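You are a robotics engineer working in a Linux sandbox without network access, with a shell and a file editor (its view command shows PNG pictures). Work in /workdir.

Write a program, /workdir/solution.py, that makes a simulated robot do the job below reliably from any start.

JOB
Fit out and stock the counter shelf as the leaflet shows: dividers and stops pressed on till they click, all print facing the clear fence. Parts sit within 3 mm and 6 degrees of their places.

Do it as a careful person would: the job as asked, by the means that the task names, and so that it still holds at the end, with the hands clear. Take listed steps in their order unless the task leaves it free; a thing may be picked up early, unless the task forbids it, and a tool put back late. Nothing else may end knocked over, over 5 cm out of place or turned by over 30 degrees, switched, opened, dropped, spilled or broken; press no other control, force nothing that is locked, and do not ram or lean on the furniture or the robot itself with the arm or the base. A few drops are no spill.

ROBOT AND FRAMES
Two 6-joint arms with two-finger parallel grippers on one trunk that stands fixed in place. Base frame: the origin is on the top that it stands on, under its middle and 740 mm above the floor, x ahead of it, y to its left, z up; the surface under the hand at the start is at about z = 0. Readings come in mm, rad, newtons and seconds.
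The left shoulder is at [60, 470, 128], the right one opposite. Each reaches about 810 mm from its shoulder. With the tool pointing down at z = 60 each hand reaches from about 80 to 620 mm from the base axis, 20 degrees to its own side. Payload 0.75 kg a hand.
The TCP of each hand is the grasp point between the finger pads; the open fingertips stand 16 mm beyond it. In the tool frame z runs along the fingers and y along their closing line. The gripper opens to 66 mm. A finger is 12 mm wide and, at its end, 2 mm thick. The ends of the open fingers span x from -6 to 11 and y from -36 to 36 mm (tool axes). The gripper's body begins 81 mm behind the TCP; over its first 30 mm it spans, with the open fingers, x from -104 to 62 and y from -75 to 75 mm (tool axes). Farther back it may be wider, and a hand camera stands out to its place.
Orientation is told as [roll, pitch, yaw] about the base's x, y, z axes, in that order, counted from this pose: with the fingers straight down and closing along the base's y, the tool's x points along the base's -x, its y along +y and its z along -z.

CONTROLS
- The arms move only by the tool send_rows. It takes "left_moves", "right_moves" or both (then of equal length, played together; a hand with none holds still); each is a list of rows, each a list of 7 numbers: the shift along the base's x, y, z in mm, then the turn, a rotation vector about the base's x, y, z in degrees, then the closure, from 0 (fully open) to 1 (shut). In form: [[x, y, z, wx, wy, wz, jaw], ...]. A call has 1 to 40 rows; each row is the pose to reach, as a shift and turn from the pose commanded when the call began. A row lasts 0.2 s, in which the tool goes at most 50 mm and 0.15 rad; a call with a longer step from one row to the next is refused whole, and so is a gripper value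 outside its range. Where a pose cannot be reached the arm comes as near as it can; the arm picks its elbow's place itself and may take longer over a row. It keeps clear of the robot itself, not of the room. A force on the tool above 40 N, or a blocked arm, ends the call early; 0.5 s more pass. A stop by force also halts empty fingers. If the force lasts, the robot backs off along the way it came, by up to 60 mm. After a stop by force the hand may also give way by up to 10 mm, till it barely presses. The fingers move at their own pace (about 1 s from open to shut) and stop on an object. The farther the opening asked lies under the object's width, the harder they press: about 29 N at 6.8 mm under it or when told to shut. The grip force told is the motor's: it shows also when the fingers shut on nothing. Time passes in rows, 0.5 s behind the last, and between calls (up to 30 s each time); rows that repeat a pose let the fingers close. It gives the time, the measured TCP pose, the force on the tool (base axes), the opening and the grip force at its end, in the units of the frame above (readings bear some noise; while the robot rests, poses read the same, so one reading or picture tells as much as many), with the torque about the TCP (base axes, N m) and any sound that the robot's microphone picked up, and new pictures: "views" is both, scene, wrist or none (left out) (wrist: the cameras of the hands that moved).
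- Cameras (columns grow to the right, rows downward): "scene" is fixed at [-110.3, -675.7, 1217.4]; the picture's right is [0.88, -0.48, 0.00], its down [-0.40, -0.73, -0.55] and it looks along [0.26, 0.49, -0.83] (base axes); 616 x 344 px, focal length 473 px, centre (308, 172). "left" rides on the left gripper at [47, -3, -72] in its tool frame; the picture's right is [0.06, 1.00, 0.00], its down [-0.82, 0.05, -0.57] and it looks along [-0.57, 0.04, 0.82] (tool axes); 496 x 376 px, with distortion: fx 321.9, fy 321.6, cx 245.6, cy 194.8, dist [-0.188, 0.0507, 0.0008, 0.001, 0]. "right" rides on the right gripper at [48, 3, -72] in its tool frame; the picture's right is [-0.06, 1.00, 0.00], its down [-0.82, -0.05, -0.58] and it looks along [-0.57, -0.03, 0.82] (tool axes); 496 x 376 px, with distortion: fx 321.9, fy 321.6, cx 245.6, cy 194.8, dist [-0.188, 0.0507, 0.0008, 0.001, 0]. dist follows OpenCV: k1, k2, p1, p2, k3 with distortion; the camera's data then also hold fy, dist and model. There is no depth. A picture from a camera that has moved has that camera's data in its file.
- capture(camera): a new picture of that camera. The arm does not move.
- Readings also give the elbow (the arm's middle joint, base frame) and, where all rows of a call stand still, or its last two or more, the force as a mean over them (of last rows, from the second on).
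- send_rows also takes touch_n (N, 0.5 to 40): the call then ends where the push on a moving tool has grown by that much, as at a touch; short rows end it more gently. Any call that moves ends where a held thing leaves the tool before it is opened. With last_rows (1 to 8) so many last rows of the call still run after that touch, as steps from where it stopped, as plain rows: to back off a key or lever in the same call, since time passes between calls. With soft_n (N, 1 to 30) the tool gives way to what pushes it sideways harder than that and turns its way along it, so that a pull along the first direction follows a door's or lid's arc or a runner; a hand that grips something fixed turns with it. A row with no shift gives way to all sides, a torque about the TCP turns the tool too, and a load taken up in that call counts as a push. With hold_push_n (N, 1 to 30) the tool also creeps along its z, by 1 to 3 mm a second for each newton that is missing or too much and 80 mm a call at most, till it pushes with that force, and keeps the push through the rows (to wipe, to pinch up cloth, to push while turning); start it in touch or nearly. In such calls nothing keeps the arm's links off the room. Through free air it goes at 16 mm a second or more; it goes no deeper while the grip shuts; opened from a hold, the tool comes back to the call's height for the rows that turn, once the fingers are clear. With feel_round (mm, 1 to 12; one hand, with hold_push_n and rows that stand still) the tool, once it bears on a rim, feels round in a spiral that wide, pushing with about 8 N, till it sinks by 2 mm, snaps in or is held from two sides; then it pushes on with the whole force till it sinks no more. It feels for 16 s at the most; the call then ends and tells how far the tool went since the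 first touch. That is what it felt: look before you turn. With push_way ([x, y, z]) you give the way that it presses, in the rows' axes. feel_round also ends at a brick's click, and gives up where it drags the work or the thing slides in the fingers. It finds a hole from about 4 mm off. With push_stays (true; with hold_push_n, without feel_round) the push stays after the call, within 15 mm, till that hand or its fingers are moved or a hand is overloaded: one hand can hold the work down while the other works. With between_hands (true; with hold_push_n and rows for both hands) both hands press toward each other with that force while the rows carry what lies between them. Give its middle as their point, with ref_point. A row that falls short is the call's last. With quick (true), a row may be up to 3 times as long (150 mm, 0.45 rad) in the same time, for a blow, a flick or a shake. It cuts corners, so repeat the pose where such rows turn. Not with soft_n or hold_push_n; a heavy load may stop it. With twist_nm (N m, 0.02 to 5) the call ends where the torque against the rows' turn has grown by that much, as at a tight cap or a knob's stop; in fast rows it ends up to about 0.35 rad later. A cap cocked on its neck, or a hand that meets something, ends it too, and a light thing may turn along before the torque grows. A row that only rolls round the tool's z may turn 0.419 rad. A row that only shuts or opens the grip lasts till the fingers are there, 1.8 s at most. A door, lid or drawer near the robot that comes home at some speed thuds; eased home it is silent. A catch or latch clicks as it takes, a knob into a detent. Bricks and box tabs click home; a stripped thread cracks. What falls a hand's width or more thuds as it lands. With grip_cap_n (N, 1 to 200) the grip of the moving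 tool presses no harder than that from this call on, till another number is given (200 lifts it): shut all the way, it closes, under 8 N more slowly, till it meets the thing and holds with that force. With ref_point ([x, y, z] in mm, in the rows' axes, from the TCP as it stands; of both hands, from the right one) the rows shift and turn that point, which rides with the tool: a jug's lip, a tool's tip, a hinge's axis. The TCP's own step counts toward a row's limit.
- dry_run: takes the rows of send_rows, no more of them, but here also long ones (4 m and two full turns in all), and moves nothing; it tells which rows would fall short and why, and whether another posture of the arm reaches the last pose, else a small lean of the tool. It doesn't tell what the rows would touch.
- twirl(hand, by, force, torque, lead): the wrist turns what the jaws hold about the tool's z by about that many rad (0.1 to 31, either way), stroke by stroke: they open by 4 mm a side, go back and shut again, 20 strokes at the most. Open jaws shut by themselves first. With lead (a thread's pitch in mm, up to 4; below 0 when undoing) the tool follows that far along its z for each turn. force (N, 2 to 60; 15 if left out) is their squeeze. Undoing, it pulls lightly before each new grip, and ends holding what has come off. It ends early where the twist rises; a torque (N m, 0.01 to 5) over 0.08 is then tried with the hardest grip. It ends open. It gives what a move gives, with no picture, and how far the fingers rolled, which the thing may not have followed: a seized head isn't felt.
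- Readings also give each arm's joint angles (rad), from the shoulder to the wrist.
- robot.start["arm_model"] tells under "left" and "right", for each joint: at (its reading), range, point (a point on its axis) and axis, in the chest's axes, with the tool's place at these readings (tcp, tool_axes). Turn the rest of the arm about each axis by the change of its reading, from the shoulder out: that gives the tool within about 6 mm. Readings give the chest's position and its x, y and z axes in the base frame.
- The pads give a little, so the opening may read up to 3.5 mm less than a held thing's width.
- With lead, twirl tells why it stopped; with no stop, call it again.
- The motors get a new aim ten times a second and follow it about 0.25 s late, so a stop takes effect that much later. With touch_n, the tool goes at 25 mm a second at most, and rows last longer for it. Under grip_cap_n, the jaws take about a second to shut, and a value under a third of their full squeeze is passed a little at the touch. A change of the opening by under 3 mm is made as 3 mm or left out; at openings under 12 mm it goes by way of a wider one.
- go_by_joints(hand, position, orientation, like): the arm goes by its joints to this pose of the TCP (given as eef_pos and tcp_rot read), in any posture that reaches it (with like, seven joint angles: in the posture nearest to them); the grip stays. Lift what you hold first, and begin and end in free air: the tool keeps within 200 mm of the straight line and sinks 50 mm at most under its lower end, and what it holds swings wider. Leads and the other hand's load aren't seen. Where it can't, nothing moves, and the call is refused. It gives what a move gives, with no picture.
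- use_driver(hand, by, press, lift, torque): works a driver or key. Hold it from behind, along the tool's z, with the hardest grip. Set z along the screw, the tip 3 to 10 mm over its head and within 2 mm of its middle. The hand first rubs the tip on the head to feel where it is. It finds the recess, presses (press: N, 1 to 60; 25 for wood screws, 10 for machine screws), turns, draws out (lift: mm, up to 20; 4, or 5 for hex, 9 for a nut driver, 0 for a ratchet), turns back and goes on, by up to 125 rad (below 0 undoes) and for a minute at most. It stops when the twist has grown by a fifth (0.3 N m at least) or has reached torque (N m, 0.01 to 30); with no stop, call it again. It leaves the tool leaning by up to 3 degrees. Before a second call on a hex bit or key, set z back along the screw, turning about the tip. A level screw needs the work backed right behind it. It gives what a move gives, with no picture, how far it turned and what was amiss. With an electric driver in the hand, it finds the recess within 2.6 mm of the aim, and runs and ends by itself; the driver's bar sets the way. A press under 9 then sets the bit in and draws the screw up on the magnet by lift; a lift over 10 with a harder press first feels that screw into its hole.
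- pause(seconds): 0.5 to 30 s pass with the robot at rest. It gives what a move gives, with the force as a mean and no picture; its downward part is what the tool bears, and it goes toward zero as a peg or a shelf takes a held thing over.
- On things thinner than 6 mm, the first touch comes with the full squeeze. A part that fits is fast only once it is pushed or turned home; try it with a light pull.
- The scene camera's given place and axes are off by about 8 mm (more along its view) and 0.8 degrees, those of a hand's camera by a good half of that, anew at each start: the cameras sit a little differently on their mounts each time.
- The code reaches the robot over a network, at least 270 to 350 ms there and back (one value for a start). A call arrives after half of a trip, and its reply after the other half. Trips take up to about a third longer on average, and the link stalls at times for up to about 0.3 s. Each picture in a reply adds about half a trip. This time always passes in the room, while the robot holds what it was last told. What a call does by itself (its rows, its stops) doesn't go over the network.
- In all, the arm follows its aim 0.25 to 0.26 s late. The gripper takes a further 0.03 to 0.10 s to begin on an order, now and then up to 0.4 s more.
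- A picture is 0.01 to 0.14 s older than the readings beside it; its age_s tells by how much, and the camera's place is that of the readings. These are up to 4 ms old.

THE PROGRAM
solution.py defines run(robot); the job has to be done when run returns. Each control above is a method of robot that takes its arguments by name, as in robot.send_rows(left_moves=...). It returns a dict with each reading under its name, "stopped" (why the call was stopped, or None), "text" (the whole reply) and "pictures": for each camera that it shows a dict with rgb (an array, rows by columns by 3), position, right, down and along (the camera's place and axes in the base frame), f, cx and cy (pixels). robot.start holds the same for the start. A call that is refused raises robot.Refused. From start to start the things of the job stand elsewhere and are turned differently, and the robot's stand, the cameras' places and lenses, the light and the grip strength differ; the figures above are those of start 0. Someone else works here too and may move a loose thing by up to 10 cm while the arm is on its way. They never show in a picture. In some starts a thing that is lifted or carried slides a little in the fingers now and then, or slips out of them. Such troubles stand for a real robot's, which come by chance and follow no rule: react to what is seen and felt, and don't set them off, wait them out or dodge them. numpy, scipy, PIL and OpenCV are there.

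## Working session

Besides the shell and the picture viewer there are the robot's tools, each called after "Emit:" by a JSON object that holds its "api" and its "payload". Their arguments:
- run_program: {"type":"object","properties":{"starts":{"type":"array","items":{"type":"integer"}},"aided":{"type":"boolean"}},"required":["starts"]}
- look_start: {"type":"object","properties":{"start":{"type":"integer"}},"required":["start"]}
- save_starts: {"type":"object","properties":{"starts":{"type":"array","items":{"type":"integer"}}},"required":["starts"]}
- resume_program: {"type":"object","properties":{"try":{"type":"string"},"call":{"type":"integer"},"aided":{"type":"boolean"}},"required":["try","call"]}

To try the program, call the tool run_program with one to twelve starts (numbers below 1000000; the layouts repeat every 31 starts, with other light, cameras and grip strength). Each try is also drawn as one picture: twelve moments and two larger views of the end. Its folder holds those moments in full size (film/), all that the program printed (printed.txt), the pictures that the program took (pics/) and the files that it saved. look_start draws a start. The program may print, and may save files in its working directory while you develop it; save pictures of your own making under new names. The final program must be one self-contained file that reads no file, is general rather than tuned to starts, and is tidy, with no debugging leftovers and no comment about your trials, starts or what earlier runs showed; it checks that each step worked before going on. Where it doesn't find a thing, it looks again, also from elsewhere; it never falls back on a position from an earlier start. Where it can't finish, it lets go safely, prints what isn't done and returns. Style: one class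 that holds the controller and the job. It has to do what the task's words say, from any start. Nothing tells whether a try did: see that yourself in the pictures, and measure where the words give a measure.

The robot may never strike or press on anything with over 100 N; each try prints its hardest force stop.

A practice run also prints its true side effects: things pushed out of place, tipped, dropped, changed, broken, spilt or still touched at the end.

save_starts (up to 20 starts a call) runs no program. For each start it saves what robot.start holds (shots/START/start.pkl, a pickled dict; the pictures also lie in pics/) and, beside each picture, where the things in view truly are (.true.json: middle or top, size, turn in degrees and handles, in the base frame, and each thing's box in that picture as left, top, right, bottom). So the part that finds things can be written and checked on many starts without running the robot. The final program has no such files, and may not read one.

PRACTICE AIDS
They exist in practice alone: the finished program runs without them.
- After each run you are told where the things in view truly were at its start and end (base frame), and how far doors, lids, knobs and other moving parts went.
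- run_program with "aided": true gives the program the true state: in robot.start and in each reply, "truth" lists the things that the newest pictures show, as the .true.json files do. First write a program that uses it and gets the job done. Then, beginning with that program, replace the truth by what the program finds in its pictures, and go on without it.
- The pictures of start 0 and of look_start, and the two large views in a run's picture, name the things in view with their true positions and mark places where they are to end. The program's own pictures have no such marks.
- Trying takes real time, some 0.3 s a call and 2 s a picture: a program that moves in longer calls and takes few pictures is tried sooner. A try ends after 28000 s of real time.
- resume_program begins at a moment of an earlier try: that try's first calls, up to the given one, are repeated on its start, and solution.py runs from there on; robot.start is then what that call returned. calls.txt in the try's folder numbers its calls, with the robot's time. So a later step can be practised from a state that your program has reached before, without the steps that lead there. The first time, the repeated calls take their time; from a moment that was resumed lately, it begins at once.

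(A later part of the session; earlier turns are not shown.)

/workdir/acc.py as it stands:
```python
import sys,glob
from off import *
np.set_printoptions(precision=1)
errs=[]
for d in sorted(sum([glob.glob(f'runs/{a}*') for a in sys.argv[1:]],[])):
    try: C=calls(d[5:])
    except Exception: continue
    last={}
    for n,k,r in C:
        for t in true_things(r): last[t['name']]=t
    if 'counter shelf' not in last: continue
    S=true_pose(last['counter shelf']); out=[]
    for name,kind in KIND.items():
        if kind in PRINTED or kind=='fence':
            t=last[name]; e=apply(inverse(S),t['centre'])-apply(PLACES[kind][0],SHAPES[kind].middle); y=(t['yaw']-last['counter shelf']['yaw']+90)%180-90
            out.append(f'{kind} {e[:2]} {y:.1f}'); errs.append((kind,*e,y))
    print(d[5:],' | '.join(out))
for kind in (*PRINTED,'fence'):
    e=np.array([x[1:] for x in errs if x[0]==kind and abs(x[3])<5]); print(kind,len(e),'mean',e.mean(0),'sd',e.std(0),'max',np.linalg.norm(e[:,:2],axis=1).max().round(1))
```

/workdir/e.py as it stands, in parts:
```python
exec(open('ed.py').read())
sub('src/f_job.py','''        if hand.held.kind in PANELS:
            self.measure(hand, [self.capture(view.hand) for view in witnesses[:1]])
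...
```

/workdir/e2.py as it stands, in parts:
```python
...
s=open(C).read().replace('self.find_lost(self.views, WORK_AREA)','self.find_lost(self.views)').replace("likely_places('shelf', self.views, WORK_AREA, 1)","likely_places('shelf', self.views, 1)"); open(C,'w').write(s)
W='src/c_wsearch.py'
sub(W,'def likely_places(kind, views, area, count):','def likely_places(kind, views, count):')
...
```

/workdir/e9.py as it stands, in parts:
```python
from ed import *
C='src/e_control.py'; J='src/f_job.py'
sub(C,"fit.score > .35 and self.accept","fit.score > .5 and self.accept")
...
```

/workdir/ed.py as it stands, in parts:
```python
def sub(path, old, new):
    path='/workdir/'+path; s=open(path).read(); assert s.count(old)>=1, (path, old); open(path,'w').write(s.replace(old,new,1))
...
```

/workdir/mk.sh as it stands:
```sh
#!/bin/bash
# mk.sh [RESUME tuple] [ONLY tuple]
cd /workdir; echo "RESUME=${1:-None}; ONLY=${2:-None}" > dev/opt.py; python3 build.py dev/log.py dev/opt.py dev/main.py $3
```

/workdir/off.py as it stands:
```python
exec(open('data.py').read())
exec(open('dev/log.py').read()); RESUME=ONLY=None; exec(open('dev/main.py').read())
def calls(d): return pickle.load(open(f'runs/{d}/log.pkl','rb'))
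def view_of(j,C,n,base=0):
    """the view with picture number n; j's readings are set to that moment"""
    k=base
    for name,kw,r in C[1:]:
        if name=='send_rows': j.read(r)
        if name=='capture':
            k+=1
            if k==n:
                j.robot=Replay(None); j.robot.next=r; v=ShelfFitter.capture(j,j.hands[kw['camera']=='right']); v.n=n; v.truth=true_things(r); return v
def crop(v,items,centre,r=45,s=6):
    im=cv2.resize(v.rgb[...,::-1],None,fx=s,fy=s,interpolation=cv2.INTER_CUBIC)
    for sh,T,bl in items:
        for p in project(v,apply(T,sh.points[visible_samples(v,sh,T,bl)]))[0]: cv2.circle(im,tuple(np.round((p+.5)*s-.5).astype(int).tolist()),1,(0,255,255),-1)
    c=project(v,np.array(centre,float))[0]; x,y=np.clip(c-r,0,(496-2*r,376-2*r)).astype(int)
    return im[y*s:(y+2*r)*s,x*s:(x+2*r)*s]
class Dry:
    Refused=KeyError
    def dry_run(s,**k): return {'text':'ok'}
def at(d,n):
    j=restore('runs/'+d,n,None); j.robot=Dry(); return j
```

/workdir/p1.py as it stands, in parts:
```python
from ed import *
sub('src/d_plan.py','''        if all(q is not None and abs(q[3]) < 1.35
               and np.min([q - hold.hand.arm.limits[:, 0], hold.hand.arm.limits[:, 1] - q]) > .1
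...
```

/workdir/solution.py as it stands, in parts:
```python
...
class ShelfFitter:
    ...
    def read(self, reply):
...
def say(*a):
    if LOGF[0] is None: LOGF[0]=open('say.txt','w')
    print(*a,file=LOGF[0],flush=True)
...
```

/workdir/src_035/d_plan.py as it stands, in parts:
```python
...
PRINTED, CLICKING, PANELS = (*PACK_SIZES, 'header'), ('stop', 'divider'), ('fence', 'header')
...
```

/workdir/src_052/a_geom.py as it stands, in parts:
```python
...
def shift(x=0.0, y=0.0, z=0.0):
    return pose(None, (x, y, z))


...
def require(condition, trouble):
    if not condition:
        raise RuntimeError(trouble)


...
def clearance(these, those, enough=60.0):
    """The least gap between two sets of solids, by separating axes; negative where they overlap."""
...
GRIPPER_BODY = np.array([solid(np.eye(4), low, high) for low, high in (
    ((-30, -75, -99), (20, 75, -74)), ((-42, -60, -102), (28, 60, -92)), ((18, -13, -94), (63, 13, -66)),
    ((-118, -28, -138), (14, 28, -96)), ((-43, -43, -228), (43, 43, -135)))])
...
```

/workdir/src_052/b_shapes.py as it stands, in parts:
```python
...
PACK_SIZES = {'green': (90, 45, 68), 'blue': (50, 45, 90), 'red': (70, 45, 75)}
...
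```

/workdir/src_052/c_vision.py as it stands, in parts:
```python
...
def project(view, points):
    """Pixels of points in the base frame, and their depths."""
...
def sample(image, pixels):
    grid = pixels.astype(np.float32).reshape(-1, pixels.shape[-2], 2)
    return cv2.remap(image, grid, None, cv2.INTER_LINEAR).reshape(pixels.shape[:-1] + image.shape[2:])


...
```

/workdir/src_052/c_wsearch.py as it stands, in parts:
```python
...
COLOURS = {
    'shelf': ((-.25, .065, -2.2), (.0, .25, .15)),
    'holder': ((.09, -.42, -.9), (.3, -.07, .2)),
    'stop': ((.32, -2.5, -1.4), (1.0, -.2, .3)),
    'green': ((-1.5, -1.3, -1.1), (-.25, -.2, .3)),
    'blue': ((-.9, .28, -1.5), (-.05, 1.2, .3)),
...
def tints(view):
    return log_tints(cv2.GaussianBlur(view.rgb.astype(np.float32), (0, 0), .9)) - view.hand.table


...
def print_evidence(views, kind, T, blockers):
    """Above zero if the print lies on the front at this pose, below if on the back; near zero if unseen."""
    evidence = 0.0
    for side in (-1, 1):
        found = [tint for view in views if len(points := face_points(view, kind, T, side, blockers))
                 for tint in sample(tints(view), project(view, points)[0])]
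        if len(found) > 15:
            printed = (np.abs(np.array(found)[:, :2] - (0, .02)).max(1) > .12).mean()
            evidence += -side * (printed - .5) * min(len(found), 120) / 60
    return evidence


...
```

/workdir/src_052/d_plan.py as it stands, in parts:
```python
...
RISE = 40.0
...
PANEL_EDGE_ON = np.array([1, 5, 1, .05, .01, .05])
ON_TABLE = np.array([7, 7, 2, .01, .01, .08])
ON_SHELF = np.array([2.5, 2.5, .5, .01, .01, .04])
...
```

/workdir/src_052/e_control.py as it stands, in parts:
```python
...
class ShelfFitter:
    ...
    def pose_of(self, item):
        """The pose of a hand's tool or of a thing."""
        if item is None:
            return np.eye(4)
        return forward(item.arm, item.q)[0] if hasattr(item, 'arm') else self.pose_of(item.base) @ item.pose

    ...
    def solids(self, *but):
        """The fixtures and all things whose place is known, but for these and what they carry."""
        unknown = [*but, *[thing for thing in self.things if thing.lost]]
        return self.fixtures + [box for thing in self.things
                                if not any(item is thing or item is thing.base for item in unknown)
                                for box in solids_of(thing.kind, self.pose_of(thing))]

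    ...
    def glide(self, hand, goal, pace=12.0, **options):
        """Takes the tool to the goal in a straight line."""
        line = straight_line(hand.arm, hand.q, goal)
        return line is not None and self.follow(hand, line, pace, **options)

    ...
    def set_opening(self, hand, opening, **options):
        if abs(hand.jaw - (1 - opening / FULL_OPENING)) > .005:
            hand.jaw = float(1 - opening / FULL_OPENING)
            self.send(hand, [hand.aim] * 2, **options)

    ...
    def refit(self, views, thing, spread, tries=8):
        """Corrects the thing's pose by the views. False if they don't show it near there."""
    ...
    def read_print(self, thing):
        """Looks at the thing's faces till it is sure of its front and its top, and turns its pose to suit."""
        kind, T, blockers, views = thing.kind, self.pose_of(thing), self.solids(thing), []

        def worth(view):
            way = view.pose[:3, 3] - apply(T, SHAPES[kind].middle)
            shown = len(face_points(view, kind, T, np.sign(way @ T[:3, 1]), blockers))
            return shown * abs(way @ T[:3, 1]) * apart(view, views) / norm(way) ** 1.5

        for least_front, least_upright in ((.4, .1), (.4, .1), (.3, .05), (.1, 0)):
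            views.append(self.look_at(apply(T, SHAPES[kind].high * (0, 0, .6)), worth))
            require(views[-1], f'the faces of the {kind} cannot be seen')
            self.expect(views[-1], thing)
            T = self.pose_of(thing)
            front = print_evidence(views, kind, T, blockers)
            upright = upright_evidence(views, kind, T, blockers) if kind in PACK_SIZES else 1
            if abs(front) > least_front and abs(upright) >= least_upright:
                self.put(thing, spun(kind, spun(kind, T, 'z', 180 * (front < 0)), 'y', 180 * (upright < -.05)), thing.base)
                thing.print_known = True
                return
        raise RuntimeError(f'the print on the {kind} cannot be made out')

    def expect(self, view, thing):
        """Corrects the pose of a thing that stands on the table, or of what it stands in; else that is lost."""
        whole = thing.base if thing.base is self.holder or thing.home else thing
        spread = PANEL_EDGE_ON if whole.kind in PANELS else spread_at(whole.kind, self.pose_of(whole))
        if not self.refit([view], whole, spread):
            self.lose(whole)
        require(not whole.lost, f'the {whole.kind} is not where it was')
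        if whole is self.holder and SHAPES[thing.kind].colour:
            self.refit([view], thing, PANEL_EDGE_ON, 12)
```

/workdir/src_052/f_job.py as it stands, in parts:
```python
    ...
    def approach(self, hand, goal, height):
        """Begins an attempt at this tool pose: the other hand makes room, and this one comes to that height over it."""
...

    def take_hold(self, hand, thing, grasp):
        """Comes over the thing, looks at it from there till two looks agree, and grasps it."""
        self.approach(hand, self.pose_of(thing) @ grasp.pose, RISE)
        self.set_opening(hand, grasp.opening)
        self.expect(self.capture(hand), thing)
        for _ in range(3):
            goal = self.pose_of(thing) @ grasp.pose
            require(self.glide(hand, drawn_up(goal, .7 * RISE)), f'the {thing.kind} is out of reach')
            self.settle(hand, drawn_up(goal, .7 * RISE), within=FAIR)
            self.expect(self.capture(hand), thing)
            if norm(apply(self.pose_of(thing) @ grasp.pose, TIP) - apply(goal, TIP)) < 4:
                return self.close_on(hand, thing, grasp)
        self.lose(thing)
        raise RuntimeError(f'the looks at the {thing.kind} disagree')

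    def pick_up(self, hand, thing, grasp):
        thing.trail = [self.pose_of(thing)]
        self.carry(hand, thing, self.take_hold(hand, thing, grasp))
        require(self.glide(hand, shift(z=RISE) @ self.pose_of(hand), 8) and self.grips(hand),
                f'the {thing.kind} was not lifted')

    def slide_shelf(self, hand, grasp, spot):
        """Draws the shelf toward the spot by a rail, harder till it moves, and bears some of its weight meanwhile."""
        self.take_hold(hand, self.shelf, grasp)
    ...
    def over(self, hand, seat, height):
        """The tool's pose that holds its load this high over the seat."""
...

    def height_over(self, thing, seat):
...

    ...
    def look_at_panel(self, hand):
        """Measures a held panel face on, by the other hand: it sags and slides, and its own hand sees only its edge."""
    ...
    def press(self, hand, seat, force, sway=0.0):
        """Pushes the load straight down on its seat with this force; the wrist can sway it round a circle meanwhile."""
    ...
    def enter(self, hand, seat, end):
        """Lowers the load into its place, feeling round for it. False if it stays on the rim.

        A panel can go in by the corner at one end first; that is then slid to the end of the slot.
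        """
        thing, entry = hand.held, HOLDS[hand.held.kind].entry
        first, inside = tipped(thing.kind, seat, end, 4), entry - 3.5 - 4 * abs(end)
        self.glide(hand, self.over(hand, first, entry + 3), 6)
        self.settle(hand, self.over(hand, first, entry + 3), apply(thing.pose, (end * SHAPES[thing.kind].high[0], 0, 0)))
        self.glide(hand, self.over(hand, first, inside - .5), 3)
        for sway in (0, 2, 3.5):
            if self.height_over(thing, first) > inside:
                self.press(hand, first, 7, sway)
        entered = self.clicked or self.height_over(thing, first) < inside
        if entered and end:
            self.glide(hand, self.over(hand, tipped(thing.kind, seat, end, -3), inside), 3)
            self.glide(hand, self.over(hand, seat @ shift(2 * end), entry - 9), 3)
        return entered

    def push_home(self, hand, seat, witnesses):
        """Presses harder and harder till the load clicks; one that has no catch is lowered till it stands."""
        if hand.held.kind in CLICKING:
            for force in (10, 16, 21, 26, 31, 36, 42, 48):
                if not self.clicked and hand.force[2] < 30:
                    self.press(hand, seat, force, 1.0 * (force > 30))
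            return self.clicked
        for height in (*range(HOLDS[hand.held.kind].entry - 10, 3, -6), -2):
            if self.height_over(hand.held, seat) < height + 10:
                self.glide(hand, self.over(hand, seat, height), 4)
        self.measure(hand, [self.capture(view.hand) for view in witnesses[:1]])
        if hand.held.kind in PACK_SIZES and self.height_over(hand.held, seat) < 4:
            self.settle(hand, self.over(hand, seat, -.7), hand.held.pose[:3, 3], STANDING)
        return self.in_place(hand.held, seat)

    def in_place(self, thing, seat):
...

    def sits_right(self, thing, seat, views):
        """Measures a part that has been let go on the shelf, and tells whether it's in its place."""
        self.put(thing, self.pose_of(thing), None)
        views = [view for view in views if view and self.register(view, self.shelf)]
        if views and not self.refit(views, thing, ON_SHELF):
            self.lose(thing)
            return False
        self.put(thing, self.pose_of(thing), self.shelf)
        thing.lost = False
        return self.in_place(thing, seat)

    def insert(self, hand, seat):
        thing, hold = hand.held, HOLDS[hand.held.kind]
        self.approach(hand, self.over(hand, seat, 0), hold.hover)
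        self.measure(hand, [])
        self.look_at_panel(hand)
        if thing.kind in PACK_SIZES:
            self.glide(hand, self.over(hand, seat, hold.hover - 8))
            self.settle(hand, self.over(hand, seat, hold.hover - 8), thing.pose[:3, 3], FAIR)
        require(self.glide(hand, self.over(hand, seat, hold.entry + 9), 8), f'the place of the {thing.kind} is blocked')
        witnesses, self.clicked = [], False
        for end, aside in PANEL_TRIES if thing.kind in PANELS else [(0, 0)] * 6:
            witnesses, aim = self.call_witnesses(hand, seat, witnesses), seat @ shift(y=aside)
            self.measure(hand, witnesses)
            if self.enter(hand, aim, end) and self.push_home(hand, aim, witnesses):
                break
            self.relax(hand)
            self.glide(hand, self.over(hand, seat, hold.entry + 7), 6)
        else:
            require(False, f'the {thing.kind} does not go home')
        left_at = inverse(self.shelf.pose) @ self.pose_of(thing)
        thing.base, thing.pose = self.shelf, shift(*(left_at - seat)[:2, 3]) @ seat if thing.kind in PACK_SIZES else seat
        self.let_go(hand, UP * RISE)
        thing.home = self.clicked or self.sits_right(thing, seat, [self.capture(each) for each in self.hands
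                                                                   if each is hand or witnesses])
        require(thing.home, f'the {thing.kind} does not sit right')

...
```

```bash
cd /workdir; cat ed.py; cp -r src src_053; python3 - <<'E'
from ed import *
sub('src/e_control.py',"            self.refit([view], thing, PANEL_EDGE_ON, 12)","            self.refit([view], thing, IN_SLOT, 12)")
sub('src/d_plan.py',"ON_TABLE = np.array","IN_SLOT = np.array([1, 5, 1, .003, .003, .02])\nON_TABLE = np.array")
sub('src/f_job.py',"""                f'the {thing.kind} was not lifted')
""","""                f'the {thing.kind} was not lifted')
        if thing.kind in PANELS:
            self.glide(hand, shift(z=RISE) @ self.pose_of(hand))
""")
sub('src/f_job.py',"""        self.approach(hand, self.pose_of(thing) @ grasp.pose, RISE)
        self.set_opening(hand, grasp.opening)
""","""        if hand.opening > grasp.opening:
            self.set_opening(hand, grasp.opening)
        self.approach(hand, self.pose_of(thing) @ grasp.pose, RISE)
        self.set_opening(hand, grasp.opening)
""")
sub('src/c_wsearch.py',"""    evidence = 0.0
    for side in (-1, 1):""","""    evidence, (low, high) = 0.0, np.array(COLOURS.get(kind, COLOURS['band']))[:, :2]
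    for side in (-1, 1):""")
sub('src/c_wsearch.py',"""for tint in sample(tints(view), project(view, points)[0])]
        if len(found) > 15:
            printed = (np.abs(np.array(found)[:, :2] - (0, .02)).max(1) > .12).mean()
""","""for tint in sample(tints(view), project(view, points)[0])[:, :2]]
        if len(found) > 15:
            printed = min(1, ((found > low) & (found < high)).all(1).mean() / .55)
""")
sub('src/e_control.py',"((.4, .1), (.4, .1), (.3, .05), (.1, 0))","((.4, .1), (.4, .1), (.3, .05), (.25, 0))")
sub('src/f_job.py',"""        thing.lost = False
        return self.in_place(thing, seat)
""","""        thing.lost = False
        if thing.kind in PRINTED and print_evidence(views, thing.kind, self.pose_of(thing), self.solids(thing)) < -.3:
            thing.print_known = False
        return thing.print_known and self.in_place(thing, seat)
""")
sub('src/f_job.py',"""        self.look_at_panel(hand)
        if thing.kind in PACK_SIZES:
""","""        self.look_at_panel(hand)
        require(clearance(self.over(hand, seat, 0) @ GRIPPER_BODY, self.solids(thing)) > 0,
                f'the {thing.kind} has turned too far in the fingers')
        if thing.kind in PACK_SIZES:
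""")
sub('src/f_job.py',"""        for sway in (0, 2, 3.5):
            if self.height_over(thing, first) > inside:
                self.press(hand, first, 7, sway)
""","""        force = 7
        for sway in (0, 2, 3.5):
            if self.height_over(thing, first) > inside:
                self.press(hand, first, force, sway)
                force += 4 * (thing.kind in PANELS and hand.force[2] < 4)
""")
sub('src/f_job.py',"""                self.glide(hand, self.over(hand, seat, height), 4)
""","""                self.glide(hand, self.over(hand, seat, height), 4)
        for force in (8, 12):
            if self.height_over(hand.held, seat) > 3 and hand.force[2] < 4:
                self.press(hand, seat, force)
""")
E
grep -n "print_known" src/*.py
```

```text
def sub(path, old, new):
    path='/workdir/'+path; s=open(path).read(); assert s.count(old)>=1, (path, old); open(path,'w').write(s.replace(old,new,1))
def between(path, a, b, new):
    path='/workdir/'+path; s=open(path).read(); i=s.index(a); k=s.index(b,i) if b else len(s); open(path,'w').write(s[:i]+new+s[k:])
src/d_plan.py:263:    return Record(kind=kind, base=base, pose=T, lost=base is None, print_known=kind not in PRINTED, home=False,
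src/e_control.py:212:        guesses = [T] if thing.print_known else [T, *look_alikes(thing.kind, T)]
src/e_control.py:305:        thing.pose, thing.lost, thing.print_known = T, False, thing.kind not in PRINTED
src/e_control.py:387:                thing.print_known = True
src/f_job.py:124:        if not things[0].print_known:
src/f_job.py:408:            thing.print_known = False
src/f_job.py:409:        return thing.print_known and self.in_place(thing, seat)
```

```bash
cd /workdir; python3 - <<'E'
from ed import *
sub('acc.py',"y=(t['yaw']-last['counter shelf']['yaw']+90)%180-90","y=(t['yaw']-last['counter shelf']['yaw']+90)%180-90 if kind=='fence' else (t['yaw']-last['counter shelf']['yaw']+180)%360-180")
sub('dev/main.py',"""    hn=hunt
""","""    pe=print_evidence
    def pe_(views,kind,T,bl):
        r=pe(views,kind,T,bl); say('  '*depth[0]+f'print {kind} {r:.2f}'); return r
    globals()['print_evidence']=pe_
    hn=hunt
""")
E
./mk.sh None None; python3 -c "import ast;ast.parse(open('solution.py').read())"
```

```text
2510 lines
```

Emit:
{"api": "run_program", "payload": {"starts": [130,125,134,138,139,140,141,142,143,144,145,146], "aided": true}}

```text
start 130: the program ran to its end; ended at 1425 s after 791 calls; force stops 0; side effects: none; picture: runs/054_start130/film.png
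truly, at the start (base frame, mm): counter shelf middle [260.0, -7.0, 19.0], turned -99.0 degrees; front fence middle [455.0, -212.0, 25.0], turned -95.0 degrees; header board middle [503.0, -216.0, 76.0], turned -95.0 degrees; dish bar pack middle [328.0, -413.0, 34.0], turned 95.0 degrees; freshener pack middle [352.0, -230.0, 45.0], turned -136.0 degrees; rose soap pack middle [142.0, -312.0, 38.0], turned 10.0 degrees; lane divider middle [326.0, 195.0, 28.0], turned -90.0 degrees; lane divider middle [239.0, 240.0, 28.0], turned -99.0 degrees; lane divider middle [312.0, 299.0, 28.0], turned -93.0 degrees; lane divider middle [311.0, 352.0, 28.0], turned -92.0 degrees; back stop middle [506.0, 95.0, 6.0], turned -14.0 degrees; back stop middle [198.0, 391.0, 6.0], turned 61.0 degrees; back stop middle [437.0, 85.0, 6.0], turned 156.0 degrees; panel holder middle [479.0, -214.0, 13.0], turned -95.0 degrees; counter shelf leaflet middle [669.0, 182.0, 133.0], turned -91.0 degrees; figure three tile middle [395.0, 493.0, 35.0], turned -90.0 degrees
truly, at the end (base frame, mm): counter shelf middle [260.0, -7.0, 19.0], turned -99.0 degrees; front fence middle [196.0, 3.0, 35.0], turned -99.0 degrees; header board middle [325.0, -17.0, 86.0], turned -99.0 degrees; dish bar pack middle [240.0, 75.0, 52.0], turned -99.0 degrees; freshener pack middle [227.0, -12.0, 63.0], turned -99.0 degrees; rose soap pack middle [214.0, -89.0, 56.0], turned -99.0 degrees; lane divider middle [240.0, -138.0, 46.0], turned -99.0 degrees; lane divider middle [253.0, -51.0, 46.0], turned 81.0 degrees; lane divider middle [281.0, 124.0, 46.0], turned 81.0 degrees; lane divider middle [264.0, 17.0, 46.0], turned 81.0 degrees; back stop middle [273.0, 71.0, 39.0], turned 82.0 degrees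; back stop middle [247.0, -95.0, 39.0], turned -98.0 degrees; figure four tile middle [325.0, 517.0, 35.0], turned -90.0 degrees; figure five tile middle [325.0, 565.0, 35.0], turned -90.0 degrees; figure three tile middle [395.0, 493.0, 35.0], turned -90.0 degrees; figure one tile middle [395.0, 541.0, 35.0], turned -90.0 degrees
The shelf is fitted out and stocked.

start 125: the program ran to its end; ended at 1413 s after 857 calls; force stops 0; side effects: none; picture: runs/054_start125/film.png
truly, at the start (base frame, mm): counter shelf middle [289.0, -5.0, 19.0], turned 87.0 degrees; front fence middle [460.0, -142.0, 25.0], turned -89.0 degrees; header board middle [508.0, -142.0, 76.0], turned -89.0 degrees; dish bar pack middle [43.0, -153.0, 34.0], turned 173.0 degrees; freshener pack middle [310.0, -240.0, 45.0], turned -66.0 degrees; rose soap pack middle [153.0, -308.0, 38.0], turned 97.0 degrees; lane divider middle [362.0, 202.0, 28.0], turned -106.0 degrees; lane divider middle [284.0, 254.0, 28.0], turned -93.0 degrees; lane divider middle [295.0, 305.0, 28.0], turned -94.0 degrees; lane divider middle [289.0, 360.0, 28.0], turned -104.0 degrees; back stop middle [112.0, 105.0, 6.0], turned -43.0 degrees; back stop middle [490.0, 306.0, 6.0], turned -57.0 degrees; back stop middle [195.0, 440.0, 6.0], turned -44.0 degrees; figure three tile middle [395.0, 493.0, 35.0], turned -90.0 degrees; figure four tile middle [325.0, 517.0, 35.0], turned -90.0 degrees; figure one tile middle [395.0, 541.0, 35.0], turned -90.0 degrees
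truly, at the end (base frame, mm): counter shelf middle [289.0, -5.0, 19.0], turned 87.0 degrees; front fence middle [352.0, -9.0, 35.0], turned -93.0 degrees; header board middle [223.0, -2.0, 86.0], turned 87.0 degrees; dish bar pack middle [318.0, -84.0, 52.0], turned 87.0 degrees; freshener pack middle [322.0, 3.0, 63.0], turned 87.0 degrees; rose soap pack middle [325.0, 82.0, 56.0], turned 88.0 degrees; lane divider middle [296.0, 128.0, 46.0], turned -93.0 degrees; lane divider middle [282.0, -138.0, 46.0], turned -93.0 degrees; lane divider middle [288.0, -29.0, 46.0], turned -93.0 degrees; lane divider middle [291.0, 39.0, 46.0], turned -93.0 degrees; back stop middle [293.0, 83.0, 39.0], turned 87.0 degrees; back stop middle [284.0, -83.0, 39.0], turned 88.0 degrees; back stop middle [289.0, 5.0, 39.0], turned 88.0 degrees; figure four tile middle [325.0, 517.0, 35.0], turned -90.0 degrees; figure five tile middle [325.0, 565.0, 35.0], turned -90.0 degrees; figure three tile middle [395.0, 493.0, 35.0], turned -90.0 degrees
The shelf is fitted out and stocked.

start 134: the program ran to its end; ended at 1349 s after 743 calls; force stops 0; side effects: none; picture: runs/054_start134/film.png
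truly, at the start (base frame, mm): counter shelf middle [203.0, -99.0, 19.0], turned 108.0 degrees; front fence middle [472.0, -289.0, 25.0], turned -88.0 degrees; header board middle [520.0, -287.0, 76.0], turned -88.0 degrees; dish bar pack middle [394.0, -102.0, 34.0], turned -99.0 degrees; freshener pack middle [102.0, -312.0, 45.0], turned -3.0 degrees; rose soap pack middle [300.0, -381.0, 38.0], turned 63.0 degrees; lane divider middle [404.0, 22.0, 28.0], turned -63.0 degrees; lane divider middle [218.0, 130.0, 28.0], turned -109.0 degrees; lane divider middle [362.0, 170.0, 28.0], turned -126.0 degrees; lane divider middle [280.0, 266.0, 28.0], turned -98.0 degrees; back stop middle [497.0, 196.0, 6.0], turned 89.0 degrees; back stop middle [485.0, 269.0, 6.0], turned -28.0 degrees; back stop middle [406.0, 256.0, 6.0], turned 170.0 degrees; panel holder middle [496.0, -288.0, 13.0], turned -88.0 degrees; figure three tile middle [395.0, 393.0, 35.0], turned -90.0 degrees; figure four tile middle [325.0, 417.0, 35.0], turned -90.0 degrees
truly, at the end (base frame, mm): counter shelf middle [203.0, -99.0, 19.0], turned 108.0 degrees; front fence middle [264.0, -80.0, 35.0], turned -72.0 degrees; header board middle [140.0, -119.0, 86.0], turned 108.0 degrees; dish bar pack middle [258.0, -164.0, 52.0], turned 108.0 degrees; freshener pack middle [231.0, -80.0, 63.0], turned 108.0 degrees; rose soap pack middle [205.0, -5.0, 56.0], turned 108.0 degrees; lane divider middle [211.0, -122.0, 46.0], turned 108.0 degrees; lane divider middle [162.0, 27.0, 46.0], turned 108.0 degrees; lane divider middle [189.0, -57.0, 46.0], turned -72.0 degrees; lane divider middle [244.0, -225.0, 46.0], turned -72.0 degrees; back stop middle [227.0, -174.0, 39.0], turned 109.0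 degrees; back stop middle [175.0, -15.0, 39.0], turned -72.0 degrees; back stop middle [199.0, -90.0, 39.0], turned 109.0 degrees; rupee tile middle [325.0, 513.0, 35.0], turned -90.0 degrees; figure five tile middle [325.0, 465.0, 35.0], turned -90.0 degrees; figure seven tile middle [395.0, 537.0, 35.0], turned -90.0 degrees
Trouble: the divider is not where it was.
The shelf is fitted out and stocked.

start 138: the program ran to its end; ended at 1411 s after 784 calls; force stops 0; side effects: none; picture: runs/054_start138/film.png
truly, at the start (base frame, mm): counter shelf middle [234.0, 12.0, 19.0], turned 36.0 degrees; front fence middle [442.0, -234.0, 25.0], turned -94.0 degrees; header board middle [490.0, -238.0, 76.0], turned -94.0 degrees; dish bar pack middle [210.0, -410.0, 34.0], turned 20.0 degrees; freshener pack middle [632.0, -182.0, 45.0], turned -23.0 degrees; rose soap pack middle [273.0, -224.0, 38.0], turned 15.0 degrees; lane divider middle [301.0, 208.0, 28.0], turned -91.0 degrees; lane divider middle [307.0, 254.0, 28.0], turned -83.0 degrees; lane divider middle [296.0, 306.0, 28.0], turned -93.0 degrees; lane divider middle [356.0, 371.0, 28.0], turned -64.0 degrees; back stop middle [404.0, 275.0, 6.0], turned -180.0 degrees; back stop middle [484.0, 347.0, 6.0], turned -29.0 degrees; back stop middle [439.0, 116.0, 6.0], turned -16.0 degrees; panel holder middle [466.0, -236.0, 13.0], turned -94.0 degrees; figure three tile middle [395.0, 493.0, 35.0], turned -90.0 degrees; figure four tile middle [325.0, 517.0, 35.0], turned -90.0 degrees
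truly, at the end (base frame, mm): counter shelf middle [234.0, 12.0, 19.0], turned 36.0 degrees; front fence middle [272.0, -39.0, 35.0], turned -144.0 degrees; header board middle [196.0, 66.0, 86.0], turned 36.0 degrees; dish bar pack middle [189.0, -61.0, 52.0], turned 36.0 degrees; freshener pack middle [262.0, -8.0, 63.0], turned 36.0 degrees; rose soap pack middle [324.0, 36.0, 56.0], turned 36.0 degrees; lane divider middle [126.0, -66.0, 46.0], turned -144.0 degrees; lane divider middle [342.0, 90.0, 46.0], turned -144.0 degrees; lane divider middle [270.0, 38.0, 46.0], turned 36.0 degrees; lane divider middle [214.0, -2.0, 46.0], turned 36.0 degrees; back stop middle [305.0, 65.0, 39.0], turned 36.0 degrees; back stop middle [242.0, 18.0, 39.0], turned 36.0 degrees; figure four tile middle [325.0, 517.0, 35.0], turned -90.0 degrees; figure five tile middle [325.0, 565.0, 35.0], turned -90.0 degrees; figure one tile middle [395.0, 541.0, 35.0], turned -90.0 degrees; figure three tile middle [395.0, 493.0, 35.0], turned -90.0 degrees
The shelf is fitted out and stocked.

start 139: the program ran to its end; ended at 1489 s after 902 calls; force stops 0; side effects: none; picture: runs/054_start139/film.png
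truly, at the start (base frame, mm): counter shelf middle [343.0, 28.0, 19.0], turned 3.0 degrees; front fence middle [404.0, -231.0, 25.0], turned -94.0 degrees; header board middle [452.0, -235.0, 76.0], turned -94.0 degrees; dish bar pack middle [311.0, -227.0, 34.0], turned 104.0 degrees; freshener pack middle [161.0, -172.0, 45.0], turned -17.0 degrees; rose soap pack middle [153.0, -354.0, 38.0], turned -62.0 degrees; lane divider middle [148.0, 140.0, 28.0], turned -86.0 degrees; lane divider middle [227.0, 199.0, 28.0], turned -87.0 degrees; lane divider middle [308.0, 144.0, 28.0], turned -90.0 degrees; lane divider middle [174.0, 271.0, 28.0], turned -84.0 degrees; back stop middle [99.0, -37.0, 6.0], turned -30.0 degrees; back stop middle [431.0, 255.0, 6.0], turned 104.0 degrees; back stop middle [311.0, 298.0, 6.0], turned 83.0 degrees; panel holder middle [428.0, -233.0, 13.0], turned -94.0 degrees; figure three tile middle [345.0, 443.0, 35.0], turned -90.0 degrees; figure four tile middle [275.0, 467.0, 35.0], turned -90.0 degrees
truly, at the end (base frame, mm): counter shelf middle [343.0, 28.0, 19.0], turned 3.0 degrees; front fence middle [346.0, -36.0, 35.0], turned -177.0 degrees; header board middle [340.0, 94.0, 86.0], turned 3.0 degrees; dish bar pack middle [267.0, -9.0, 52.0], turned 3.0 degrees; freshener pack middle [354.0, -3.0, 63.0], turned 3.0 degrees; rose soap pack middle [434.0, 2.0, 56.0], turned 3.0 degrees; lane divider middle [319.0, 27.0, 46.0], turned 3.0 degrees; lane divider middle [387.0, 31.0, 46.0], turned 3.0 degrees; lane divider middle [476.0, 36.0, 46.0], turned -177.0 degrees; lane divider middle [210.0, 20.0, 46.0], turned -177.0 degrees; back stop middle [264.0, 24.0, 39.0], turned 3.0 degrees; back stop middle [431.0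, 34.0, 39.0], turned 3.0 degrees; back stop middle [353.0, 29.0, 39.0], turned 4.0 degrees; figure nine tile middle [345.0, 539.0, 35.0], turned -90.0 degrees; figure one tile middle [345.0, 491.0, 35.0], turned -90.0 degrees; figure five tile middle [275.0, 515.0, 35.0], turned -90.0 degrees
The shelf is fitted out and stocked.

start 140: the program ran to its end; ended at 1672 s after 907 calls; force stops 0; side effects: none; picture: runs/054_start140/film.png
truly, at the start (base frame, mm): counter shelf middle [262.0, 4.0, 19.0], turned -136.0 degrees; front fence middle [456.0, -190.0, 25.0], turned -90.0 degrees; header board middle [504.0, -190.0, 76.0], turned -90.0 degrees; dish bar pack middle [394.0, -331.0, 34.0], turned -78.0 degrees; freshener pack middle [302.0, -240.0, 45.0], turned 14.0 degrees; rose soap pack middle [271.0, -337.0, 38.0], turned 104.0 degrees; lane divider middle [253.0, 194.0, 28.0], turned -95.0 degrees; lane divider middle [208.0, 256.0, 28.0], turned -87.0 degrees; lane divider middle [308.0, 301.0, 28.0], turned -84.0 degrees; lane divider middle [214.0, 360.0, 28.0], turned -81.0 degrees; back stop middle [465.0, 120.0, 6.0], turned 39.0 degrees; back stop middle [495.0, 39.0, 6.0], turned -122.0 degrees; back stop middle [399.0, 221.0, 6.0], turned -120.0 degrees; figure three tile middle [395.0, 493.0, 35.0], turned -90.0 degrees; figure four tile middle [325.0, 517.0, 35.0], turned -90.0 degrees; figure one tile middle [395.0, 541.0, 35.0], turned -90.0 degrees
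truly, at the end (base frame, mm): counter shelf middle [262.0, 4.0, 19.0], turned -136.0 degrees; front fence middle [218.0, 50.0, 35.0], turned 44.0 degrees; header board middle [308.0, -43.0, 86.0], turned -136.0 degrees; dish bar pack middle [296.0, 82.0, 52.0], turned -136.0 degrees; freshener pack middle [232.0, 21.0, 63.0], turned -136.0 degrees; rose soap pack middle [174.0, -34.0, 56.0], turned -137.0 degrees; lane divider middle [358.0, 96.0, 46.0], turned 44.0 degrees; lane divider middle [230.0, -27.0, 46.0], turned -136.0 degrees; lane divider middle [166.0, -88.0, 46.0], turned -136.0 degrees; lane divider middle [280.0, 21.0, 46.0], turned -136.0 degrees; back stop middle [198.0, -58.0, 39.0], turned -137.0 degrees; back stop middle [255.0, -3.0, 39.0], turned -136.0 degrees; back stop middle [319.0, 58.0, 39.0], turned -136.0 degrees; figure four tile middle [325.0, 517.0, 35.0], turned -90.0 degrees; figure five tile middle [325.0, 565.0, 35.0], turned -90.0 degrees; figure one tile middle [395.0, 541.0, 35.0], turned -90.0 degrees
Trouble: the red is not where it was.
Trouble: a red was not found.
Trouble: the red was not lifted.
Trouble: the shelf is not where it was.
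Trouble: the shelf was not found.
Trouble: the shelf is not where it was.
Trouble: the shelf was not found.
The shelf is fitted out and stocked.

start 141: the program ran to its end; ended at 1453 s after 759 calls; force stops 0; side effects: none; picture: runs/054_start141/film.png
truly, at the start (base frame, mm): counter shelf middle [245.0, -87.0, 19.0], turned -130.0 degrees; front fence middle [434.0, -301.0, 25.0], turned -90.0 degrees; header board middle [482.0, -301.0, 76.0], turned -90.0 degrees; dish bar pack middle [343.0, -297.0, 34.0], turned 170.0 degrees; freshener pack middle [493.0, -32.0, 45.0], turned 143.0 degrees; rose soap pack middle [353.0, -458.0, 38.0], turned -22.0 degrees; lane divider middle [286.0, 110.0, 28.0], turned -89.0 degrees; lane divider middle [252.0, 156.0, 28.0], turned -84.0 degrees; lane divider middle [252.0, 193.0, 28.0], turned -89.0 degrees; lane divider middle [329.0, 281.0, 28.0], turned -58.0 degrees; back stop middle [506.0, 45.0, 6.0], turned 15.0 degrees; back stop middle [501.0, 112.0, 6.0], turned 168.0 degrees; back stop middle [482.0, 186.0, 6.0], turned 78.0 degrees; panel holder middle [458.0, -301.0, 13.0], turned -90.0 degrees; figure three tile middle [395.0, 393.0, 35.0], turned -90.0 degrees; figure four tile middle [325.0, 417.0, 35.0], turned -90.0 degrees
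truly, at the end (base frame, mm): counter shelf middle [245.0, -87.0, 19.0], turned -130.0 degrees; front fence middle [197.0, -45.0, 35.0], turned -130.0 degrees; header board middle [296.0, -129.0, 86.0], turned -131.0 degrees; dish bar pack middle [271.0, -7.0, 52.0], turned -130.0 degrees; freshener pack middle [216.0, -74.0, 63.0], turned -132.0 degrees; rose soap pack middle [163.0, -134.0, 56.0], turned -130.0 degrees; lane divider middle [159.0, -188.0, 46.0], turned -131.0 degrees; lane divider middle [331.0, 14.0, 46.0], turned -130.0 degrees; lane divider middle [261.0, -68.0, 46.0], turned -131.0 degrees; lane divider middle [216.0, -121.0, 46.0], turned -130.0 degrees; back stop middle [297.0, -28.0, 39.0], turned 48.0 degrees; back stop middle [239.0, -95.0, 39.0], turned 49.0 degrees; back stop middle [188.0, -155.0, 39.0], turned -131.0 degrees; rupee tile middle [325.0, 513.0, 35.0], turned -90.0 degrees; figure five tile middle [325.0, 465.0, 35.0], turned -90.0 degrees; figure seven tile middle [395.0, 537.0, 35.0], turned -90.0 degrees
The shelf is fitted out and stocked.

start 142: the program ran to its end; ended at 1659 s after 907 calls; force stops 0; side effects: none; picture: runs/054_start142/film.png
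truly, at the start (base frame, mm): counter shelf middle [260.0, 0.0, 19.0], turned -90.0 degrees; front fence middle [398.0, -190.0, 25.0], turned -97.0 degrees; header board middle [445.0, -196.0, 76.0], turned -97.0 degrees; dish bar pack middle [284.0, -221.0, 34.0], turned -170.0 degrees; freshener pack middle [140.0, -222.0, 45.0], turned 179.0 degrees; rose soap pack middle [215.0, -302.0, 38.0], turned -92.0 degrees; lane divider middle [134.0, 204.0, 28.0], turned -83.0 degrees; lane divider middle [204.0, 250.0, 28.0], turned -83.0 degrees; lane divider middle [307.0, 305.0, 28.0], turned -95.0 degrees; lane divider middle [162.0, 336.0, 28.0], turned -79.0 degrees; back stop middle [309.0, 247.0, 6.0], turned -144.0 degrees; back stop middle [232.0, 192.0, 6.0], turned 86.0 degrees; back stop middle [287.0, 365.0, 6.0], turned -57.0 degrees; figure three tile middle [345.0, 493.0, 35.0], turned -90.0 degrees; figure four tile middle [275.0, 517.0, 35.0], turned -90.0 degrees; figure one tile middle [345.0, 541.0, 35.0], turned -90.0 degrees
truly, at the end (base frame, mm): counter shelf middle [260.0, 0.0, 19.0], turned -90.0 degrees; front fence middle [196.0, 0.0, 35.0], turned -90.0 degrees; header board middle [326.0, 0.0, 86.0], turned -90.0 degrees; dish bar pack middle [228.0, 77.0, 52.0], turned -90.0 degrees; freshener pack middle [227.0, -10.0, 63.0], turned -90.0 degrees; rose soap pack middle [227.0, -88.0, 56.0], turned -91.0 degrees; lane divider middle [260.0, -44.0, 46.0], turned -90.0 degrees; lane divider middle [260.0, -133.0, 46.0], turned 90.0 degrees; lane divider middle [260.0, 133.0, 46.0], turned 90.0 degrees; lane divider middle [260.0, 24.0, 46.0], turned -90.0 degrees; back stop middle [261.0, 79.0, 39.0], turned 90.0 degrees;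 back stop middle [261.0, -10.0, 39.0], turned -89.0 degrees; figure one tile middle [345.0, 541.0, 35.0], turned -90.0 degrees; figure three tile middle [345.0, 493.0, 35.0], turned -90.0 degrees; figure four tile middle [275.0, 517.0, 35.0], turned -90.0 degrees; figure five tile middle [275.0, 565.0, 35.0], turned -90.0 degrees
Trouble: a red was not found.
The shelf is fitted out and stocked.

start 143: the program ran to its end; ended at 1314 s after 694 calls; force stops 0; side effects: none; picture: runs/054_start143/film.png
truly, at the start (base frame, mm): counter shelf middle [265.0, -8.0, 19.0], turned -16.0 degrees; front fence middle [469.0, -136.0, 25.0], turned -91.0 degrees; header board middle [517.0, -136.0, 76.0], turned -91.0 degrees; dish bar pack middle [270.0, -230.0, 34.0], turned 116.0 degrees; freshener pack middle [173.0, -174.0, 45.0], turned 174.0 degrees; rose soap pack middle [260.0, -353.0, 38.0], turned 86.0 degrees; lane divider middle [306.0, 186.0, 28.0], turned -73.0 degrees; lane divider middle [300.0, 247.0, 28.0], turned -75.0 degrees; lane divider middle [289.0, 305.0, 28.0], turned -93.0 degrees; lane divider middle [168.0, 339.0, 28.0], turned -121.0 degrees; back stop middle [176.0, 161.0, 6.0], turned -42.0 degrees; back stop middle [483.0, 83.0, 6.0], turned -137.0 degrees; back stop middle [484.0, 409.0, 6.0], turned 51.0 degrees; figure three tile middle [395.0, 493.0, 35.0], turned -90.0 degrees; figure four tile middle [325.0, 517.0, 35.0], turned -90.0 degrees; figure one tile middle [395.0, 541.0, 35.0], turned -90.0 degrees
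truly, at the end (base frame, mm): counter shelf middle [265.0, -8.0, 19.0], turned -15.0 degrees; front fence middle [248.0, -70.0, 35.0], turned -16.0 degrees; header board middle [283.0, 55.0, 86.0], turned -15.0 degrees; dish bar pack middle [181.0, -19.0, 52.0], turned -16.0 degrees; freshener pack middle [266.0, -41.0, 63.0], turned -16.0 degrees; rose soap pack middle [342.0, -63.0, 56.0], turned -16.0 degrees; lane divider middle [393.0, -43.0, 46.0], turned 165.0 degrees; lane divider middle [137.0, 28.0, 46.0], turned 164.0 degrees; lane divider middle [242.0, -1.0, 46.0], turned 164.0 degrees; lane divider middle [308.0, -20.0, 46.0], turned 164.0 degrees; back stop middle [189.0, 14.0, 39.0], turned -16.0 degrees; back stop middle [275.0, -10.0, 39.0], turned -16.0 degrees; back stop middle [351.0, -31.0, 39.0], turned -17.0 degrees; figure four tile middle [325.0, 517.0, 35.0], turned -90.0 degrees; figure five tile middle [325.0, 565.0, 35.0], turned -90.0 degrees; figure three tile middle [395.0, 493.0, 35.0], turned -90.0 degrees
The shelf is fitted out and stocked.

start 144: the program ran to its end; ended at 1388 s after 748 calls; force stops 0; side effects: none; picture: runs/054_start144/film.png
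truly, at the start (base frame, mm): counter shelf middle [232.0, -112.0, 19.0], turned -14.0 degrees; front fence middle [456.0, -316.0, 25.0], turned -96.0 degrees; header board middle [504.0, -320.0, 76.0], turned -96.0 degrees; dish bar pack middle [159.0, -307.0, 34.0], turned 134.0 degrees; freshener pack middle [218.0, -413.0, 45.0], turned -153.0 degrees; rose soap pack middle [318.0, -284.0, 38.0], turned 147.0 degrees; lane divider middle [420.0, 98.0, 28.0], turned -119.0 degrees; lane divider middle [178.0, 155.0, 28.0], turned -84.0 degrees; lane divider middle [316.0, 200.0, 28.0], turned -77.0 degrees; lane divider middle [324.0, 251.0, 28.0], turned -81.0 degrees; back stop middle [217.0, 99.0, 6.0], turned -140.0 degrees; back stop middle [442.0, 214.0, 6.0], turned 134.0 degrees; back stop middle [327.0, 89.0, 6.0], turned -5.0 degrees; panel holder middle [480.0, -318.0, 13.0], turned -96.0 degrees; counter shelf leaflet middle [622.0, 104.0, 133.0], turned -85.0 degrees; figure three tile middle [395.0, 393.0, 35.0], turned -90.0 degrees
truly, at the end (base frame, mm): counter shelf middle [271.0, -90.0, 19.0], turned -14.0 degrees; front fence middle [255.0, -152.0, 35.0], turned -14.0 degrees; header board middle [287.0, -25.0, 86.0], turned -14.0 degrees; dish bar pack middle [187.0, -102.0, 52.0], turned -14.0 degrees; freshener pack middle [272.0, -124.0, 63.0], turned -14.0 degrees; rose soap pack middle [349.0, -143.0, 56.0], turned -14.0 degrees; lane divider middle [314.0, -101.0, 46.0], turned 166.0 degrees; lane divider middle [142.0, -58.0, 46.0], turned -14.0 degrees; lane divider middle [247.0, -84.0, 46.0], turned -14.0 degrees; lane divider middle [400.0, -123.0, 46.0], turned -14.0 degrees; back stop middle [195.0, -71.0, 39.0],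 turned -14.0 degrees; back stop middle [357.0, -111.0, 39.0], turned -15.0 degrees; panel holder middle [478.0, -318.0, 13.0], turned -96.0 degrees
The shelf is fitted out and stocked.

start 145: the program ran to its end; ended at 1383 s after 825 calls; force stops 0; side effects: none; picture: runs/054_start145/film.png
truly, at the start (base frame, mm): counter shelf middle [262.0, 30.0, 19.0], turned -157.0 degrees; front fence middle [459.0, -170.0, 25.0], turned -90.0 degrees; header board middle [507.0, -170.0, 76.0], turned -90.0 degrees; dish bar pack middle [208.0, -247.0, 34.0], turned 117.0 degrees; freshener pack middle [341.0, -155.0, 45.0], turned 82.0 degrees; rose soap pack middle [299.0, -363.0, 38.0], turned 62.0 degrees; lane divider middle [333.0, 194.0, 28.0], turned -100.0 degrees; lane divider middle [277.0, 248.0, 28.0], turned -92.0 degrees; lane divider middle [303.0, 296.0, 28.0], turned -86.0 degrees; lane divider middle [302.0, 376.0, 28.0], turned -110.0 degrees; back stop middle [401.0, 371.0, 6.0], turned -86.0 degrees; back stop middle [492.0, 142.0, 6.0], turned 81.0 degrees; back stop middle [141.0, 208.0, 6.0], turned 43.0 degrees; figure three tile middle [395.0, 493.0, 35.0], turned -90.0 degrees; figure four tile middle [325.0, 517.0, 35.0], turned -90.0 degrees; panel holder middle [483.0, -170.0, 13.0], turned -90.0 degrees
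truly, at the end (base frame, mm): counter shelf middle [262.0, 30.0, 19.0], turned -157.0 degrees; front fence middle [237.0, 89.0, 35.0], turned 23.0 degrees; header board middle [288.0, -30.0, 86.0], turned -157.0 degrees; dish bar pack middle [322.0, 92.0, 52.0], turned -157.0 degrees; freshener pack middle [240.0, 57.0, 63.0], turned -157.0 degrees; rose soap pack middle [168.0, 25.0, 56.0], turned -157.0 degrees; lane divider middle [139.0, -21.0, 46.0], turned 23.0 degrees; lane divider middle [385.0, 81.0, 46.0], turned 23.0 degrees; lane divider middle [284.0, 39.0, 46.0], turned -157.0 degrees; lane divider middle [221.0, 13.0, 46.0], turned -158.0 degrees; back stop middle [181.0, -5.0, 39.0], turned -157.0 degrees; back stop middle [253.0, 25.0, 39.0], turned -156.0 degrees; top bar middle [485.0, 605.0, 13.0], turned -90.0 degrees
Trouble: the right hand has not got through.
The shelf is fitted out and stocked.

start 146: the program ran to its end; ended at 1557 s after 839 calls; force stops 0; side effects: none; picture: runs/054_start146/film.png
truly, at the start (base frame, mm): counter shelf middle [200.0, -92.0, 19.0], turned -93.0 degrees; front fence middle [446.0, -268.0, 25.0], turned -86.0 degrees; header board middle [493.0, -265.0, 76.0], turned -86.0 degrees; dish bar pack middle [352.0, -240.0, 34.0], turned 27.0 degrees; freshener pack middle [216.0, -413.0, 45.0], turned -177.0 degrees; rose soap pack middle [605.0, -302.0, 38.0], turned 127.0 degrees; lane divider middle [299.0, 94.0, 28.0], turned -100.0 degrees; lane divider middle [415.0, 172.0, 28.0], turned -125.0 degrees; lane divider middle [263.0, 147.0, 28.0], turned -87.0 degrees; lane divider middle [247.0, 277.0, 28.0], turned -62.0 degrees; back stop middle [482.0, 249.0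, 6.0], turned 65.0 degrees; back stop middle [394.0, -64.0, 6.0], turned -137.0 degrees; back stop middle [492.0, 31.0, 6.0], turned 176.0 degrees; panel holder middle [470.0, -267.0, 13.0], turned -86.0 degrees; figure three tile middle [395.0, 393.0, 35.0], turned -90.0 degrees; figure four tile middle [325.0, 417.0, 35.0], turned -90.0 degrees
truly, at the end (base frame, mm): counter shelf middle [200.0, -92.0, 19.0], turned -93.0 degrees; front fence middle [136.0, -90.0, 35.0], turned -93.0 degrees; header board middle [266.0, -95.0, 86.0], turned -93.0 degrees; dish bar pack middle [172.0, -12.0, 52.0], turned -93.0 degrees; freshener pack middle [168.0, -102.0, 63.0], turned -93.0 degrees; rose soap pack middle [163.0, -179.0, 56.0], turned -92.0 degrees; lane divider middle [198.0, -136.0, 46.0], turned 87.0 degrees; lane divider middle [206.0, 41.0, 46.0], turned 88.0 degrees; lane divider middle [201.0, -68.0, 46.0], turned -93.0 degrees; lane divider middle [194.0, -225.0, 46.0], turned -93.0 degrees; rupee tile middle [325.0, 513.0, 35.0], turned -90.0 degrees; figure five tile middle [325.0, 465.0, 35.0], turned -90.0 degrees; figure seven tile middle [395.0, 537.0, 35.0], turned -90.0 degrees; figure nine tile middle [395.0, 489.0, 35.0], turned -90.0 degrees; figure four tile middle [325.0, 417.0, 35.0], turned -90.0 degrees; figure one tile middle [395.0, 441.0, 35.0], turned -90.0 degrees
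The shelf is fitted out and stocked.
```

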